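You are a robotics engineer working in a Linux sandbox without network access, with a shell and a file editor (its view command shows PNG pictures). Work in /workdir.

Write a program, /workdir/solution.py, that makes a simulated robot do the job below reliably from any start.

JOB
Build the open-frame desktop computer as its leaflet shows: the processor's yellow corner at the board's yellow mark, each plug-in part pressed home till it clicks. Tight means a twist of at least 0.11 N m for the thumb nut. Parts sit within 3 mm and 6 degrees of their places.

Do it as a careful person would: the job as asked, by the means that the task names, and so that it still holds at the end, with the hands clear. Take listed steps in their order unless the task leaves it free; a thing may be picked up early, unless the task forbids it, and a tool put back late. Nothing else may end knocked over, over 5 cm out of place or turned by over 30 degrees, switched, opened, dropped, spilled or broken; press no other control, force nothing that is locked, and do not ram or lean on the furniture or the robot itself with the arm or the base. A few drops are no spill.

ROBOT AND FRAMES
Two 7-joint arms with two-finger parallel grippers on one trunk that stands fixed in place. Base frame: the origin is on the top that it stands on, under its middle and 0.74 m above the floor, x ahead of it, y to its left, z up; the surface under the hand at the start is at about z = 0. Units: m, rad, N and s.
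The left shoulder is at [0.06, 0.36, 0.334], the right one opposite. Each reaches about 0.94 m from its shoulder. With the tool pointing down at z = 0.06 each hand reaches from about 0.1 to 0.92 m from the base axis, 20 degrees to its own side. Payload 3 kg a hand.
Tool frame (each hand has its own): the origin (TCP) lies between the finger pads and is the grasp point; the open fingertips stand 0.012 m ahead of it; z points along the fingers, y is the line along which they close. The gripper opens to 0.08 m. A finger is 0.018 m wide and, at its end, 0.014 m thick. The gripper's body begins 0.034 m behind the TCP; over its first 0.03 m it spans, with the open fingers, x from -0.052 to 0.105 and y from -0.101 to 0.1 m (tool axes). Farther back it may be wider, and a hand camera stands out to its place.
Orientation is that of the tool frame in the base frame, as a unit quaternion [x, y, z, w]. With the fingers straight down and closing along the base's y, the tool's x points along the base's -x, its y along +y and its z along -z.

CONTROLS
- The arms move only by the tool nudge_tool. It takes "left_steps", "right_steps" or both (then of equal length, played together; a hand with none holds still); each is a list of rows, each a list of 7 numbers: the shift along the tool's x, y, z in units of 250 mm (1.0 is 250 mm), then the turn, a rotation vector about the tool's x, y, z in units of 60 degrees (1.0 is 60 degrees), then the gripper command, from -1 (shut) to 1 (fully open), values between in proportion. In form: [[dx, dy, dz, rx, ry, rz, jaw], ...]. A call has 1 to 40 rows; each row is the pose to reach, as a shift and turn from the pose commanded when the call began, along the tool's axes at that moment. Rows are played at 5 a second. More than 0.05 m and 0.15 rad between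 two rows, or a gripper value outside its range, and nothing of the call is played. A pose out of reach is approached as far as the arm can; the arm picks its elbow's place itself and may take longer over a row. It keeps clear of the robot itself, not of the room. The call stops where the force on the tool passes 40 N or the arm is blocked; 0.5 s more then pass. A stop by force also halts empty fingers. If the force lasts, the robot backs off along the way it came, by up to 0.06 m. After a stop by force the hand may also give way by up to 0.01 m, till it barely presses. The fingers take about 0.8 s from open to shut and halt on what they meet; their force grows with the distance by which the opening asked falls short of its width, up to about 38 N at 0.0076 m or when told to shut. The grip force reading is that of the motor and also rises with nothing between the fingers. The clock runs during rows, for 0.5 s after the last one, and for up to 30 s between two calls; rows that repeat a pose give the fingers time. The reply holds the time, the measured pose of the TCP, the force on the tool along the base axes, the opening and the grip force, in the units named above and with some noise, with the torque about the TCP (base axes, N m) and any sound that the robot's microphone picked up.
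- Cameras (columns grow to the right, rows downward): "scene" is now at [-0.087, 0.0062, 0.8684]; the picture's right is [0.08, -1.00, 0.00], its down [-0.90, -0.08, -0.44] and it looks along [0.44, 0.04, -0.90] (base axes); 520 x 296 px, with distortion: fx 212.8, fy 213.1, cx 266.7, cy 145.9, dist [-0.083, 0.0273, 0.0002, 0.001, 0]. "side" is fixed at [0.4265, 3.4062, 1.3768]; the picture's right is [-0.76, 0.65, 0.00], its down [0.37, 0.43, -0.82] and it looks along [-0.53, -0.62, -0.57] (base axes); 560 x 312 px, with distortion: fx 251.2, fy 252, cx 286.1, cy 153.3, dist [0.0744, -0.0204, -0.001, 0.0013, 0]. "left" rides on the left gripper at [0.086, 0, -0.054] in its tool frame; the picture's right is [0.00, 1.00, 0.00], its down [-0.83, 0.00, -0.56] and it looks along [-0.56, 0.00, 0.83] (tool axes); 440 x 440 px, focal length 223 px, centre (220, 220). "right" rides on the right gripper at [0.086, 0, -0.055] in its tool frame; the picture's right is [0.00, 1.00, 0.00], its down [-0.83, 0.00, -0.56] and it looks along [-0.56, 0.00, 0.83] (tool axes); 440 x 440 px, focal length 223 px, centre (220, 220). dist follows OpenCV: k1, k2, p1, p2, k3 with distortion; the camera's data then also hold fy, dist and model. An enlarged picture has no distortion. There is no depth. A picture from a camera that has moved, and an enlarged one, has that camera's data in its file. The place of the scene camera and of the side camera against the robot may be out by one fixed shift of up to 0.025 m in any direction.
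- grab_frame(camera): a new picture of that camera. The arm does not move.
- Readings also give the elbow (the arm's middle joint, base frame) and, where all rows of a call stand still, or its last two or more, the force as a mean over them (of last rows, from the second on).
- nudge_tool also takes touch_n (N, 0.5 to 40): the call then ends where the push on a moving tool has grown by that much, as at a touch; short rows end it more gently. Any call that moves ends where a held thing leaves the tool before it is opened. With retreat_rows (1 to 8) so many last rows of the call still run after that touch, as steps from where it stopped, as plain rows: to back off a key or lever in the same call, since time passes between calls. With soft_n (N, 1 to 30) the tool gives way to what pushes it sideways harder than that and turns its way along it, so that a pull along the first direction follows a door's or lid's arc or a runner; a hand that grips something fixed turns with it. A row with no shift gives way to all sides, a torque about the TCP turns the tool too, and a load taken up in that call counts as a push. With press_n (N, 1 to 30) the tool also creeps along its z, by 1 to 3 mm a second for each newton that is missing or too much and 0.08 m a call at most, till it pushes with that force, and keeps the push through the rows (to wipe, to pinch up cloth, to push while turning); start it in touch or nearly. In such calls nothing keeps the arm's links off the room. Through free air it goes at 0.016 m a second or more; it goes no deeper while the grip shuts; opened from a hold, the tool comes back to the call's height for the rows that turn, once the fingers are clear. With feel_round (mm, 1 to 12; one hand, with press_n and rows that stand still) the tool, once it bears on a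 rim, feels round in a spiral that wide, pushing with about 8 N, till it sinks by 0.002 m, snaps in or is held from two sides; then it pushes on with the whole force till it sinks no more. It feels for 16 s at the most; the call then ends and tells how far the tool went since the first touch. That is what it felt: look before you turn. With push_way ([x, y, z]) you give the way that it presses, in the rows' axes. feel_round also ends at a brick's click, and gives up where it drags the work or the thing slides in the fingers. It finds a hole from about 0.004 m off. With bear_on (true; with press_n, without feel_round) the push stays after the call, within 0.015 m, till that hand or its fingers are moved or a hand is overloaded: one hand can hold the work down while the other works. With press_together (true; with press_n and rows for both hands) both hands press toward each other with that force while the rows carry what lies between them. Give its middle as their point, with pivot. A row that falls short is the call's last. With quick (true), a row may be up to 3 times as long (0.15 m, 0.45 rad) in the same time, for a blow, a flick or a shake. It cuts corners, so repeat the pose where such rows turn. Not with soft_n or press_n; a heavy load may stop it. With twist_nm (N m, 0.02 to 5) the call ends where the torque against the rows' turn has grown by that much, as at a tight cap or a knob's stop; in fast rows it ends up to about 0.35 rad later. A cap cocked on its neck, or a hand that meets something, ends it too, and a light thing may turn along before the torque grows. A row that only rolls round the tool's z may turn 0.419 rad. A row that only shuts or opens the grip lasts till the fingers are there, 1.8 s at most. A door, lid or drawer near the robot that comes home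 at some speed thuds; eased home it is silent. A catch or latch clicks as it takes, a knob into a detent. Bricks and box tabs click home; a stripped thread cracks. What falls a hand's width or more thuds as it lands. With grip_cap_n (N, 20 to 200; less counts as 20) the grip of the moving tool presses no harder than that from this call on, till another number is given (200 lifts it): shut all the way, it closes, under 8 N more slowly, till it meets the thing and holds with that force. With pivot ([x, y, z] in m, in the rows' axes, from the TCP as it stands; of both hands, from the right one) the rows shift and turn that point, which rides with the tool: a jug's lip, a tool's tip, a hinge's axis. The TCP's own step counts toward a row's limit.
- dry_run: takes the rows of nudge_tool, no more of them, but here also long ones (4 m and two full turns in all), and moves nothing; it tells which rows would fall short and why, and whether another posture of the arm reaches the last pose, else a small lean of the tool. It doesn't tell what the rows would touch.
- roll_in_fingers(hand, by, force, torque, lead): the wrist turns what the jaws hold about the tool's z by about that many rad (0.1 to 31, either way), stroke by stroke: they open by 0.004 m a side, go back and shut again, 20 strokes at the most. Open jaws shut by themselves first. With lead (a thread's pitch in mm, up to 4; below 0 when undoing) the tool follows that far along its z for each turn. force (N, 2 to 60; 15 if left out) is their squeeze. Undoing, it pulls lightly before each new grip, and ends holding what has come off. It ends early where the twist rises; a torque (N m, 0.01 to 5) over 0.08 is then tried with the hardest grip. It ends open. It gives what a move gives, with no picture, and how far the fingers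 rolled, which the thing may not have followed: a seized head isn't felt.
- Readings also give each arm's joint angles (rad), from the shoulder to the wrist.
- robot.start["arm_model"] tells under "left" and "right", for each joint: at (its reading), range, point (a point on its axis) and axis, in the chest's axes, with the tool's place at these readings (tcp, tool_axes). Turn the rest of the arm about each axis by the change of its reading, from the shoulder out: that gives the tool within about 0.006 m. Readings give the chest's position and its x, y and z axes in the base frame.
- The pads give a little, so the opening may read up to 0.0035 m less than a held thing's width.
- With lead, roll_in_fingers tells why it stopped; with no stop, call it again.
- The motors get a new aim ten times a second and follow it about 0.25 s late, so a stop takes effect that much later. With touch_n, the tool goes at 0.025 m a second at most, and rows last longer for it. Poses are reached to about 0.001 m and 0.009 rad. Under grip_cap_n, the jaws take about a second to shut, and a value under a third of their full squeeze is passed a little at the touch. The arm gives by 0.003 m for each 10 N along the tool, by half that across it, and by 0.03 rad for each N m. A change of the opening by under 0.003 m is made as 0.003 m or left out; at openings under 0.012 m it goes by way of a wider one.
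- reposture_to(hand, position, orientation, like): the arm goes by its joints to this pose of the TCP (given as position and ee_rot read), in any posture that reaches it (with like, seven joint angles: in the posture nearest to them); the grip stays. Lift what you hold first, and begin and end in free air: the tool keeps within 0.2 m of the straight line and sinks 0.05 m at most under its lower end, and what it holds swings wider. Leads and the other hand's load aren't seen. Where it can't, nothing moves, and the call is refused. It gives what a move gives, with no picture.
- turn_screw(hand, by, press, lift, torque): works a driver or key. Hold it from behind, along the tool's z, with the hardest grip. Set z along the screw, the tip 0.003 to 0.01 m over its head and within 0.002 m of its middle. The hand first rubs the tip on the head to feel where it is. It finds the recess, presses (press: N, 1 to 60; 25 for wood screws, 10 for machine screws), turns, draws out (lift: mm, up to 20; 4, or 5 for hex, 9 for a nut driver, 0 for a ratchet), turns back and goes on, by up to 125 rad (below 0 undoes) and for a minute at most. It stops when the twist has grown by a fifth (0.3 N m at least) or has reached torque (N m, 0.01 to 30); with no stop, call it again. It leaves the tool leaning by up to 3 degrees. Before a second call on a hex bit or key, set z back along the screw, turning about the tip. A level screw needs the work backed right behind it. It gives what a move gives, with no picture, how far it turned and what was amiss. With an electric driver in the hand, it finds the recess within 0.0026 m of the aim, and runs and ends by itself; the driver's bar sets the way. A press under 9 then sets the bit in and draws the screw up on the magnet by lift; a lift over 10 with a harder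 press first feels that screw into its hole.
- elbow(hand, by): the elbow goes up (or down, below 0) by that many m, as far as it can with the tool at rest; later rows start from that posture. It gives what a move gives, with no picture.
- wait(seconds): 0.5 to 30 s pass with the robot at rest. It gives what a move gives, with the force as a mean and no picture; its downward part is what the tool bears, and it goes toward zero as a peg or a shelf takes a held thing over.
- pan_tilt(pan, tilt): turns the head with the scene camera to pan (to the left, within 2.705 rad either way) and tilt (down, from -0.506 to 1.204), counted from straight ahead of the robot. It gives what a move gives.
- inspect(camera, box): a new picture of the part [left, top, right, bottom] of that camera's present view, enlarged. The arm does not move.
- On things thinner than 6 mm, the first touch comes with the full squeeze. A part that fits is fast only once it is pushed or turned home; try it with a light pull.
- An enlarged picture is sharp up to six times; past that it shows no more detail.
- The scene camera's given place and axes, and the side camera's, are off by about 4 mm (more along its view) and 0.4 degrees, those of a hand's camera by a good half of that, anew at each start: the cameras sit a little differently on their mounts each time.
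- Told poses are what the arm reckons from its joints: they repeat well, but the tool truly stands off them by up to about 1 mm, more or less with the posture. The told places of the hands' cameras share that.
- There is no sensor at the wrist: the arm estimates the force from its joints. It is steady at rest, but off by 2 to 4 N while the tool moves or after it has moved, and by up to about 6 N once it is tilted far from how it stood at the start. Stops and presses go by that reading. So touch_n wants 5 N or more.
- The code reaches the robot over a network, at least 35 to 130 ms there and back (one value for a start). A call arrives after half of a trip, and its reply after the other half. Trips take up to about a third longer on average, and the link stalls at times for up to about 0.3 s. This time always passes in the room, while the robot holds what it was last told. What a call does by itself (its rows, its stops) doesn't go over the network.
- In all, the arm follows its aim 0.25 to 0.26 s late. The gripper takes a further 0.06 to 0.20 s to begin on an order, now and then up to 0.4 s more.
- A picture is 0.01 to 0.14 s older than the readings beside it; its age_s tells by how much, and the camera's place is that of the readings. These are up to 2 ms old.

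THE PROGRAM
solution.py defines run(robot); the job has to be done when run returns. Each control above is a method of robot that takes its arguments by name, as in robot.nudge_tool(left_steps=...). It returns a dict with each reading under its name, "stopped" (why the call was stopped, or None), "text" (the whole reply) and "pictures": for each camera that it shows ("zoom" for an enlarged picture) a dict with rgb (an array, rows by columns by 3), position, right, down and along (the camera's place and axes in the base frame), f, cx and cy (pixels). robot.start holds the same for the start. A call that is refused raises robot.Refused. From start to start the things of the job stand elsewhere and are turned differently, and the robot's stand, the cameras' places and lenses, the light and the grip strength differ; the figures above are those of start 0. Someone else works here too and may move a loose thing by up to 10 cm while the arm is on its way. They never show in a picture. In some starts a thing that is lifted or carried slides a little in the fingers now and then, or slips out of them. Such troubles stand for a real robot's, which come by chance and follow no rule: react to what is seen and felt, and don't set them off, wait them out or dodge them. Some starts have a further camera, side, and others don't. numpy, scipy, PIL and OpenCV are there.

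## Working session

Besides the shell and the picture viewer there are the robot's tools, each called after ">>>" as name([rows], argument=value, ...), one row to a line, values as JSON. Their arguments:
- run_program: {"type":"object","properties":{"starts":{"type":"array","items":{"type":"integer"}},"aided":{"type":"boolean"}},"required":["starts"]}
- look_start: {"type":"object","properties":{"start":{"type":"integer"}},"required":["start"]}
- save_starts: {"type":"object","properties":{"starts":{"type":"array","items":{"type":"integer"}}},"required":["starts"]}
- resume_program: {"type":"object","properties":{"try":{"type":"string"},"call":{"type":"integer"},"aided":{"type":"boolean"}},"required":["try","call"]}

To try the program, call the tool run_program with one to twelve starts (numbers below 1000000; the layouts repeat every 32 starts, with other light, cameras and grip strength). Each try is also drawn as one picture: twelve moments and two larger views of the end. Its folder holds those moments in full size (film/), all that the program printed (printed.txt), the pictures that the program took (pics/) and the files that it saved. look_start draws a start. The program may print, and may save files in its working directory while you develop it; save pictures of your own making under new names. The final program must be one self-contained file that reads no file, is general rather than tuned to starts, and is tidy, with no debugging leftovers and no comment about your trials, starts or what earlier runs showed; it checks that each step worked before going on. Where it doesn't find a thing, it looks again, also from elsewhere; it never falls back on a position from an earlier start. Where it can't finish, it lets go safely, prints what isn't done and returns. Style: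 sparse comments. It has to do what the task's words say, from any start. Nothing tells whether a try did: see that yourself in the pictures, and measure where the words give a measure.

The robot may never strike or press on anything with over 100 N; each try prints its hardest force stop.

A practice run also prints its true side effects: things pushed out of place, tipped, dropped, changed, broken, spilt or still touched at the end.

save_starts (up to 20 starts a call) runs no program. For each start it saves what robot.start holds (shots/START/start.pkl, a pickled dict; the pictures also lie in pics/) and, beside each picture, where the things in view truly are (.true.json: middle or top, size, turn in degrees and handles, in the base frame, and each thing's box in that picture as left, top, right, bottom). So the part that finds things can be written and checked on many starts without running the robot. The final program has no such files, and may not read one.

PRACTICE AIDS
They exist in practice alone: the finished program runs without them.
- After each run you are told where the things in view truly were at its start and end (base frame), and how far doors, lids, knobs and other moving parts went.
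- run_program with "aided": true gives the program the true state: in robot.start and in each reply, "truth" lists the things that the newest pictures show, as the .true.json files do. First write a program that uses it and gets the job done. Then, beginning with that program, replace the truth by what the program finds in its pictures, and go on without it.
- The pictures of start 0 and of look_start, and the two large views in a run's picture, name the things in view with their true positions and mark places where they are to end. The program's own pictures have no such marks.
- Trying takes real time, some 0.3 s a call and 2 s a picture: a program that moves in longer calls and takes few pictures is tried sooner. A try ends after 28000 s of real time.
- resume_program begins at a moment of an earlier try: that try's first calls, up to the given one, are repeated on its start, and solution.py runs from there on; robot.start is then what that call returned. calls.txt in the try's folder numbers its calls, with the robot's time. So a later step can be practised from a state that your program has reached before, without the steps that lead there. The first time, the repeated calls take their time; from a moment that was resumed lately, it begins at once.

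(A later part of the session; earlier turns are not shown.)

```bash
cd /workdir && wc -l dev/*.py && cat mk.py
```

```text
    53 dev/arm1.py
     7 dev/ck.py
    10 dev/dbg.py
    62 dev/dev.py
    23 dev/e1.py
    18 dev/e2.py
     8 dev/ed.py
    35 dev/kin0.py
    36 dev/lib0.py
    13 dev/m1.py
    12 dev/m2.py
    15 dev/m3.py
     9 dev/m4.py
    11 dev/m5.py
    31 dev/m6.py
    72 dev/m7.py
    34 dev/m8.py
   132 dev/off.py
    90 dev/p0_base.py
   323 dev/p1_fit.py
   165 dev/p2_find.py
   139 dev/p2_parts.py
   149 dev/p2_stray.py
   181 dev/p3_arm.py
   254 dev/p4_hand.py
   240 dev/p5_bench.py
   266 dev/p6_grip.py
   595 dev/p7_job.py
    16 dev/plot.py
    25 dev/x.py
  3024 total
"""mk.py final | mk.py dev [main.py] [TRY LABEL]"""
import sys,glob,base64,pickle,re
parts=sorted(glob.glob('dev/p[0-9]_*.py'))
src=''.join(open(p).read() for p in parts)
if sys.argv[1]=='final':
    src=''.join(l for l in src.splitlines(True) if not l.rstrip().endswith('#dbg'))
    src=src.rstrip()+'\n'
else:
    src+='\n'+open('dev/dev.py').read()+'\nSTATE = None\n'
    if len(sys.argv)>4:
        d=open(f'runs/{sys.argv[3]}/ck_{sys.argv[4]}.pk','rb').read()
        src+='STATE = base64.b64decode(%r)\n'%base64.b64encode(d).decode(); print('try',sys.argv[3],'call',pickle.loads(d)[0])
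    src+=open('dev/'+sys.argv[2]).read()
open('solution.py','w').write(src); compile(src,'solution.py','exec')
```

```bash
cd /workdir && cat dev/p0_base.py dev/p1_fit.py
```

```text
"""Builds the open-frame desktop computer. Lengths are in mm, angles in degrees unless named otherwise."""
import contextlib
import functools
import itertools

import cv2
import numpy as np
from scipy.ndimage import median_filter, percentile_filter
from scipy.spatial import ConvexHull
from scipy.spatial.transform import Rotation

norm = np.linalg.norm


class Trouble(Exception):
    pass


class Lost(Exception):
    """The part at hand is not where it was thought to be."""


# ---------------------------------------------------------------- poses

def pose(x=0.0, y=0.0, z=0.0, rx=0.0, ry=0.0, rz=0.0):
    T = np.eye(4)
    T[:3, :3] = Rotation.from_euler('xyz', [rx, ry, rz], degrees=True).as_matrix()
    T[:3, 3] = x, y, z
    return T


def twist(v):
    T = np.eye(4)
    T[:3, :3] = Rotation.from_rotvec(v[3:], degrees=True).as_matrix()
    T[:3, 3] = v[:3]
    return T


def untwist(T):
    return np.r_[T[:3, 3], Rotation.from_matrix(T[:3, :3]).as_rotvec(degrees=True)]


def inv(T):
    S = np.eye(4)
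    S[:3, :3] = T[:3, :3].T
    S[:3, 3] = -T[:3, :3].T @ T[:3, 3]
    return S


def rigid(T):
    return twist(untwist(T))


def apply(T, P):
    return np.asarray(P, float) @ T[:3, :3].T + T[:3, 3]


def shifted(T, x=0.0, y=0.0, z=0.0):
    return pose(x, y, z) @ T


def turned(T, about, **angles):
    return pose(*about, **angles) @ pose(*-np.asarray(about)) @ T


def yaw_of(T):
    return np.degrees(np.arctan2(T[1, 0], T[0, 0]))


def tilt_of(T):
    return np.degrees(np.arccos(np.clip(T[2, 2], -1, 1)))


def wrap(angle, period=360.0):
    return (angle + period / 2) % period - period / 2


def unit(v):
    return v / np.maximum(norm(v, axis=-1, keepdims=True), 1e-9)


def gap(A, B):
    d = untwist(inv(A) @ B)
    return norm(d[:3]), norm(d[3:])


def near(A, B, shift, turn):
    return bool((np.array(gap(A, B)) < (shift, turn)).all())


# ---------------------------------------------------------------- shapes and their fit to pictures

def features(rgb):
    c = np.log(np.asarray(rgb, np.float32) + 12)
    r, g, b = c[..., 0], c[..., 1], c[..., 2]
    return np.stack([0.3 * r + 0.5 * g + 0.2 * b, r - g, 0.5 * (r + g) - b], -1)


# Tones as `features` gives them: brightness, red against green, yellow against blue.
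PAINT = dict(
    any=None, table=(4.78, 0.02, 0.06), frame=(3.97, 0, -0.05), stripe=(4.75, 0.58, 0.68), pcb=(4.25, -0.38, 0.08),
    gold=(4.7, 0.22, 0.7), cream=(5.15, 0.03, 0.13), black=(4.0, 0, 0.02), steel=(5.0, 0.03, 0.08),
    red=(4.15, 1.3, 0.8), teal=(4.2, -1.15, -0.48), orange=(4.9, 0.62, 0.87), purple=(4.4, 0.7, -0.5),
    yellow=(5.1, 0.25, 1.15), rack=(4.75, 0.32, 0.61), white=(5.38, 0.03, 0.09), blue=(4.1, -0.35, -0.6),
    green=(4.6, -0.8, 0.25), fins=(4.8, 0.03, 0.08), mouth=None, finger=None)
PAINTS = list(PAINT)
TONES = np.array([c or (0, 0, 0) for c in PAINT.values()])
KNOWN = np.array([c is not None for c in PAINT.values()])
TELLING = KNOWN & np.array([p != 'steel' for p in PAINTS])
TABLE, GOLD, FINS = (PAINTS.index(p) for p in ('table', 'gold', 'fins'))
PALE = np.array([p in ('cream', 'white') for p in PAINTS])
HALO = 1.0  # pixels by which blur may swell or shrink an outline


class Solid:
    """A convex body. Edges blunter than `crease` degrees count only where they are its outline."""

    def __init__(self, points, paint, crease=40.0, weight=1.0):
        self.points = np.asarray(points, float)
        self.paint, self.crease, self.weight = paint, crease, weight
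        hull = ConvexHull(self.points)
        planes = hull.equations
        self.planes = planes[np.unique(planes.round(5), axis=0, return_index=True)[1]]
        self.edges = []
        for i, (corners, others) in enumerate(zip(hull.simplices, hull.neighbors)):
            for k, j in enumerate(others):
                if j > i and planes[i, :3] @ planes[j, :3] < 0.99999:
                    self.edges.append((*self.points[np.delete(corners, k)], planes[i, :3], planes[j, :3]))

    def moved(self, T):
        return Solid(apply(T, self.points), self.paint, self.crease, self.weight)


def box(x0, x1, y0, y1, z0, z1, paint, bevel=0.0, **more):
    corners = np.array(list(itertools.product((x0, x1), (y0, y1), (z0, z1))), float)
    if not bevel:
        return Solid(corners, paint, **more)
    inward = np.sign(corners.mean(0) - corners) * bevel
    return Solid(np.vstack([corners + inward * m for m in 1 - np.eye(3)]), paint, crease=80.0, **more)


def prism(outline, z0, z1, paint, **more):
    return Solid([(x, y, z) for x, y in outline for z in (z0, z1)], paint, **more)


def circle(x, y, r, n=24):
    a = np.arange(n) * 2 * np.pi / n
    return np.c_[x + r * np.cos(a), y + r * np.sin(a)]


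def lathe(x, y, profile, paint, n=24, **more):
    return Solid([(*p, z) for r, z in profile for p in circle(x, y, r, n)], paint, **more)


def disc(x, y, r, z, paint, n=24, **more):
    return prism(circle(x, y, r, n), z - 0.02, z, paint, **more)


def rounded(x0, x1, y0, y1, r):
    return np.vstack([circle(x, y, r, 16) for x in (x0 + r, x1 - r) for y in (y0 + r, y1 - r)])


class Shape:
    def __init__(self, solids, step=2.0):
        self.solids = list(solids)
        self.planes = np.vstack([s.planes for s in self.solids])
        self.first = np.cumsum([0] + [len(s.planes) for s in self.solids])
        self.paint = np.array([PAINTS.index(s.paint) for s in self.solids])
        self.middles = np.array([s.points.mean(0) for s in self.solids])
        self.radii = np.array([norm(s.points - m, axis=1).max() for s, m in zip(self.solids, self.middles)])
        self.points = np.vstack([s.points for s in self.solids])
        self.middle, self.half = (self.points.min(0) + self.points.max(0)) / 2, np.ptp(self.points, axis=0) / 2
        self.radius = norm(self.points - self.middle, axis=1).max()
        rows = []
        for i, s in enumerate(self.solids):
            for a, b, n1, n2 in s.edges:
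                length = norm(b - a)
                if length > 0.25 and s.weight:
                    n = max(1, round(length / step))
                    sharp = n1 @ n2 < np.cos(np.radians(s.crease))
                    share = s.weight * min(1.0, 1.5 * length / n / step)
                    rows += [np.r_[a + (b - a) * (k + 0.5) / n, (b - a) / length, n1, n2, sharp, share, i]
                             for k in range(n)]
        self.samples = np.array(rows).reshape(-1, 15)
        self.edges = self.samples[:, :3].T.copy()

    def distance(self, P):
        """A lower bound on each point's distance; below zero inside."""
        heights = self.planes[:, :3] @ P.T + self.planes[:, 3:]
        if len(P) < 60:
            return np.maximum.reduceat(heights, self.first[:-1]).min(0)
        return np.min([heights[a:b].max(0) for a, b in zip(self.first, self.first[1:])], 0)

    def cast(self, eye, rays):
        """Distance, paint and face normal of the first hit of each unit ray."""
        far = np.full(len(rays), np.inf)
        paint, normal = np.zeros(len(rays), int), np.zeros((len(rays), 3))
        to = self.middles - eye
        near = (to * to).sum(1) - (rays @ to.T) ** 2 < self.radii ** 2
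        for i in np.flatnonzero(near.any(0)):
            ids = np.flatnonzero(near[:, i])
            planes = self.planes[self.first[i]:self.first[i + 1]]
            slope = rays[ids] @ planes[:, :3].T
            t = -(planes[:, :3] @ eye + planes[:, 3]) / np.where(np.abs(slope) < 1e-9, 1e-9, slope)
            entry = np.where(slope < -1e-9, t, -np.inf)
            face, enter = entry.argmax(1), entry.max(1)
            hit = (enter < np.where(slope >= -1e-9, t, np.inf).min(1)) & (enter > 0) & (enter < far[ids])
            far[ids[hit]], paint[ids[hit]], normal[ids[hit]] = enter[hit], self.paint[i], planes[face[hit], :3]
        return far, paint, normal


class View:
    """A picture with its camera's pose T, and the (shape, pose) pairs known to stand in it."""

    def __init__(self, picture, T, others=()):
        self.rgb = np.ascontiguousarray(picture['rgb'], np.uint8)
        self.f, self.c = picture['f'], np.array([picture['cx'], picture['cy']]) - 0.5
        self.T, self.others, self.moving, self.close = T, list(others), {}, False
        self.size = np.array(self.rgb.shape[1::-1])
        self.blurred = {}

    def tones(self, blur):
        if blur not in self.blurred:
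            self.blurred[blur] = features(cv2.GaussianBlur(self.rgb.astype(np.float32), (0, 0), blur))
        return self.blurred[blur]

    def project(self, P):
        Q = apply(inv(self.T), P)
        return Q[..., :2] / np.maximum(Q[..., 2:], 1.0) * self.f + self.c

    def rays(self, uv):
        xy = (np.asarray(uv, float) - self.c) / self.f
        return unit(np.concatenate([xy, np.ones_like(xy[..., :1])], -1) @ self.T[:3, :3].T)

    def on_level(self, uv, z):
        rays = self.rays(uv)
        return self.T[:3, 3] + rays * ((z - self.T[2, 3]) / np.minimum(rays[..., 2:], -1e-3))

    def inside(self, uv, margin=2.0):
        return ((uv >= margin) & (uv <= self.size - 1 - margin)).all(-1)

    def sample(self, uv, blur=0.8):
        flat = uv.reshape(-1, 2).astype(np.float32)
        grid = np.vstack([flat, np.zeros((256 - len(flat) % 256, 2), np.float32)]).reshape(-1, 256, 2)
        out = cv2.remap(self.tones(blur), grid, None, cv2.INTER_LINEAR, borderMode=cv2.BORDER_REPLICATE)
        return out.reshape(-1, 3)[:len(flat)].reshape(*uv.shape[:-1], 3)

    def cast(self, uv, things):
        rays = self.rays(uv)
        far, paint = np.full(len(rays), np.inf), np.zeros(len(rays), int)
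        normal, which = np.zeros((len(rays), 3)), np.full(len(rays), -1)
        for i, (shape, T) in enumerate(things):
            d, p, n = shape.cast(apply(inv(T), self.T[:3, 3]), rays @ T[:3, :3])
            hit = d < far
            far[hit], paint[hit], normal[hit], which[hit] = d[hit], p[hit], n[hit] @ T[:3, :3].T, i
        return far, paint, normal, which


class Outline:
    """The edges that a shape at pose T shows in a view, with the change of tone expected across each."""

    def __init__(self, shape, T, view, ground='any', most=900):
        s = shape.samples
        sight = apply(inv(T), view.T[:3, 3]) - s[:, :3]
        a, b = (s[:, 6:9] * sight).sum(1) > 0, (s[:, 9:12] * sight).sum(1) > 0
        keep = ((a != b) | (a & b & (s[:, 12] > 0))) & view.inside(view.project(apply(T, s[:, :3])), 4)
        s = s[keep]
        if len(s) > most:
            s = s[np.random.default_rng(0).choice(len(s), most, replace=False)]
        P = apply(T, s[:, :3])
        uv = view.project(P)
        along = view.project(apply(T, s[:, :3] + s[:, 3:6])) - uv
        across = unit(along) @ np.array([[0.0, 1.0], [-1.0, 0.0]])
        far = norm(P - view.T[:3, 3], axis=1)
        aside = np.maximum(0.8, 0.15 * view.f / far)[:, None] * across
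        things = [(shape, T)] + view.others
        (d1, p1, n1, w1), (d2, p2, n2, w2) = (view.cast(uv + k * aside, things) for k in (-1, 1))
        slack = 1.0 + 4 * far / view.f
        own = ((w1 == 0) & (d1 < far + 3 * slack)) | ((w2 == 0) & (d2 < far + 3 * slack))
        seen = own & (view.cast(uv, things)[0] > far - 0.6) & (np.minimum(d1, d2) > far - 3 * slack)
        p1, p2 = (np.where(w < 0, PAINTS.index(ground), p) for p, w in ((p1, w1), (p2, w2)))
        flush = (p1 == p2) & ((n1 * n2).sum(1) > 0.9)
        keep = seen & ~flush & (norm(along, axis=1) > 0.3 * view.f / far)
        change = (TONES[p2] - TONES[p1]) * (KNOWN[p1] & KNOWN[p2])[:, None]
        change[:, 0] *= (PALE[p1] | PALE[p2]) & (np.abs(change[:, 0]) > 0.7)
        self.view, self.points, self.uv, self.across = view, s[keep, :3], uv[keep], across[keep]
        self.change = (unit(change) * (norm(change, axis=1) > 0.3)[:, None])[keep]
        self.glare = ((p2 == GOLD) * 1.0 - (p1 == GOLD))[keep, None]
        self.weight = (s[:, 13] * np.where(p1 == p2, 0.35, 1.0))[keep]
        if view.close and keep.any():
            evened = self.weight / ((self.across @ self.across.T) ** 8 @ self.weight + 6) ** 0.7
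            self.weight = evened * self.weight.sum() / evened.sum()
        self.scale = (view.f / far)[keep]
        self.outward = ((w1 == 0) * 1.0 - (w2 == 0))[keep]
        self.samples = s[keep]  #dbg

    def strength(self, step):
        """How well changes of tone `step` (samples, places, 3) pass for these edges."""
        size = norm(step, axis=-1)
        agree = (step * self.change[:, None]).sum(-1) / (size + 1e-6)
        agree = np.where(self.glare * step[..., 0] > 0.8 * size, np.maximum(agree, 0.3), agree)
        signed = self.change.any(1)[:, None]
        return size * np.where(signed, np.clip(0.45 + agree, 0, 1), 1.0)

    def profile(self, reach, stride):
        k = np.arange(-reach - 1, reach + 2) * stride
        tones = self.view.sample(self.uv[:, None] + k[:, None] * self.across[:, None], round(0.7 * stride, 1))
        return self.strength(tones[:, 2:] - tones[:, :-2])

    def slopes(self, T, axes):
        """Pixels that each edge moves across itself per mm or degree of a twist in the frame `axes`."""
        P = apply(inv(axes) @ T, self.points)
        return np.stack([((self.view.project(apply(axes @ twist(0.05 * e), P)) - self.uv) * self.across).sum(1)
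                         for e in np.eye(6)], 1) / 0.05


def soft(strength):
    return strength ** 2 / (strength ** 2 + 0.12 ** 2)


def peaks(outline, reach, stride):
    r = outline.profile(reach + 1, stride)
    left, mid, right = r[:, :-2], r[:, 1:-1], r[:, 2:]
    k = np.arange(-reach, reach + 1)
    value = np.where((mid >= left) & (mid > right), mid / (mid + 0.25) * np.exp(-(k / reach) ** 2), 0)
    i, j = np.arange(len(r)), value.argmax(1)
    a, b, c = left[i, j], mid[i, j], right[i, j]
    return (k[j] + 0.5 * (c - a) / np.maximum(2 * b - a - c, 1e-6)) * stride, soft(b) * (value[i, j] > 0)


class Fit:
    def __init__(self, T, score, count):
        self.T, self.score = T, score * count / (count + 4)


def refine(shape, T, views, free, ground='any', frame=None, reach=(1.5, 0.8, 0.5, 0.4)):
    """Least-squares fit of the edges. `free`: how far the pose may be off along the six axes of `frame`."""
    free = np.maximum(np.r_[free, HALO], 1e-4)
    local = pose(*shape.middle) if frame is None else inv(T) @ frame
    total, score, count = np.zeros(7), 0.0, 0.0
    for span in reach:
        outlines = [o for o in (Outline(shape, T, v, ground) for v in views) if len(o.uv) > 3]
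        if not outlines:
            return Fit(T, 0.0, 0.0)
        axes, rows = T @ local, []
        for o in outlines:
            pixels = max(2.0, span * np.median(o.scale))
            stride = max(1.0, round(pixels / 6))
            offset, found = peaks(o, int(np.ceil(pixels / stride)), stride)
            trust = np.full(len(o.uv), min(1.0, 100 / o.weight.sum()) / (0.4 * max(1.0, span * np.median(o.scale))) ** 2)
            rows.append(np.c_[o.slopes(T, axes), o.outward, offset, found, o.weight, trust, np.full(len(o.uv), pixels)])
        rows = np.vstack(rows)
        J, (offset, found, weight, trust, pixels) = rows[:, :7], rows[:, 7:].T
        step = np.zeros(7)
        for width in (1.0, 0.6, 0.4, 0.3, 0.3):
            w = trust * weight * found / (1 + ((offset - J @ step) / (width * pixels)) ** 2) ** 2
            step = np.linalg.solve(J.T * w @ J + np.diag(free ** -2.0), J.T * w @ offset - total / free ** 2)
        T, total[:6] = rigid(axes @ twist(step[:6]) @ inv(local)), total[:6] + step[:6]
        good = found * np.exp(-((offset - J @ step) / (0.6 * pixels)) ** 2)
        score, count = (weight * good).sum() / weight.sum(), weight.sum()
    return Fit(T, score, count)


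def scan(shape, T, views, shifts, ground='any', grain=1.0, most=300):
    """Scores the shape at pose T moved by each of `shifts`; `grain` is their spacing."""
    total, count = np.zeros(len(shifts)), 8.0
    for view in views:
        o = Outline(shape, T, view, ground, most)
        if len(o.uv) < 4:
            continue
        stride = max(1.0, round(0.6 * grain * np.median(o.scale)))
        uv = view.project(apply(T, o.points)[:, None] + shifts)
        a, b = (view.sample(uv + k * stride * o.across[:, None], round(0.7 * stride, 1)) for k in (-1, 1))
        total += o.weight @ (soft(0.6 * o.strength(b - a)) * view.inside(uv))
        count += o.weight.sum()
    return total / count


def off_colour(shape, T, views):
    """How far the hues on the shape's faces are from their paints."""
    errors = []
    for view in views:
        corners = view.project(apply(T, shape.points))
        uv = np.random.default_rng(0).uniform(corners.min(0), corners.max(0), (2500, 2))
        uv = uv[view.inside(uv)]
        _, paint, _, which = view.cast(uv, [(shape, T)] + view.others)
        for p in np.unique(paint[(which == 0) & KNOWN[paint]]):
            seen = uv[(which == 0) & (paint == p)]
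            if len(seen) > 10:
                errors.append(norm(np.median(view.sample(seen), 0)[1:] - TONES[p, 1:]))
    return np.mean(errors or [1.0])


def grid(spans, grain):
    return np.array(list(itertools.product(*(np.arange(-round(s / grain), round(s / grain) + 1) * grain
                                             for s in spans))))


def search(shape, guesses, views, shifts, free, ground='any', grain=1.0, frame=None, tries=3):
    """Tries each guess at each shift and refines the best few."""
    ranked = []
    for T in guesses:
        scores = scan(shape, T, views, shifts, ground, grain)
        for _ in range(max(1, tries // len(guesses))):
            best = shifts[scores.argmax()]
            ranked.append((scores.max(), shifted(T, *best)))
            scores[norm(shifts[:, :2] - best[:2], axis=1) < 1.5 * grain] = 0
    ranked.sort(key=lambda pair: -pair[0])
    reach = tuple(r for r in (4.0, 2.5) if r < 1.6 * grain) + (1.5, 0.8, 0.5, 0.4)
    fits = [refine(shape, T, views, free, ground, frame, reach) for score, T in ranked[:tries] if score > 0.5 * ranked[0][0]]
    return max(fits, key=lambda fit: fit.score)
```

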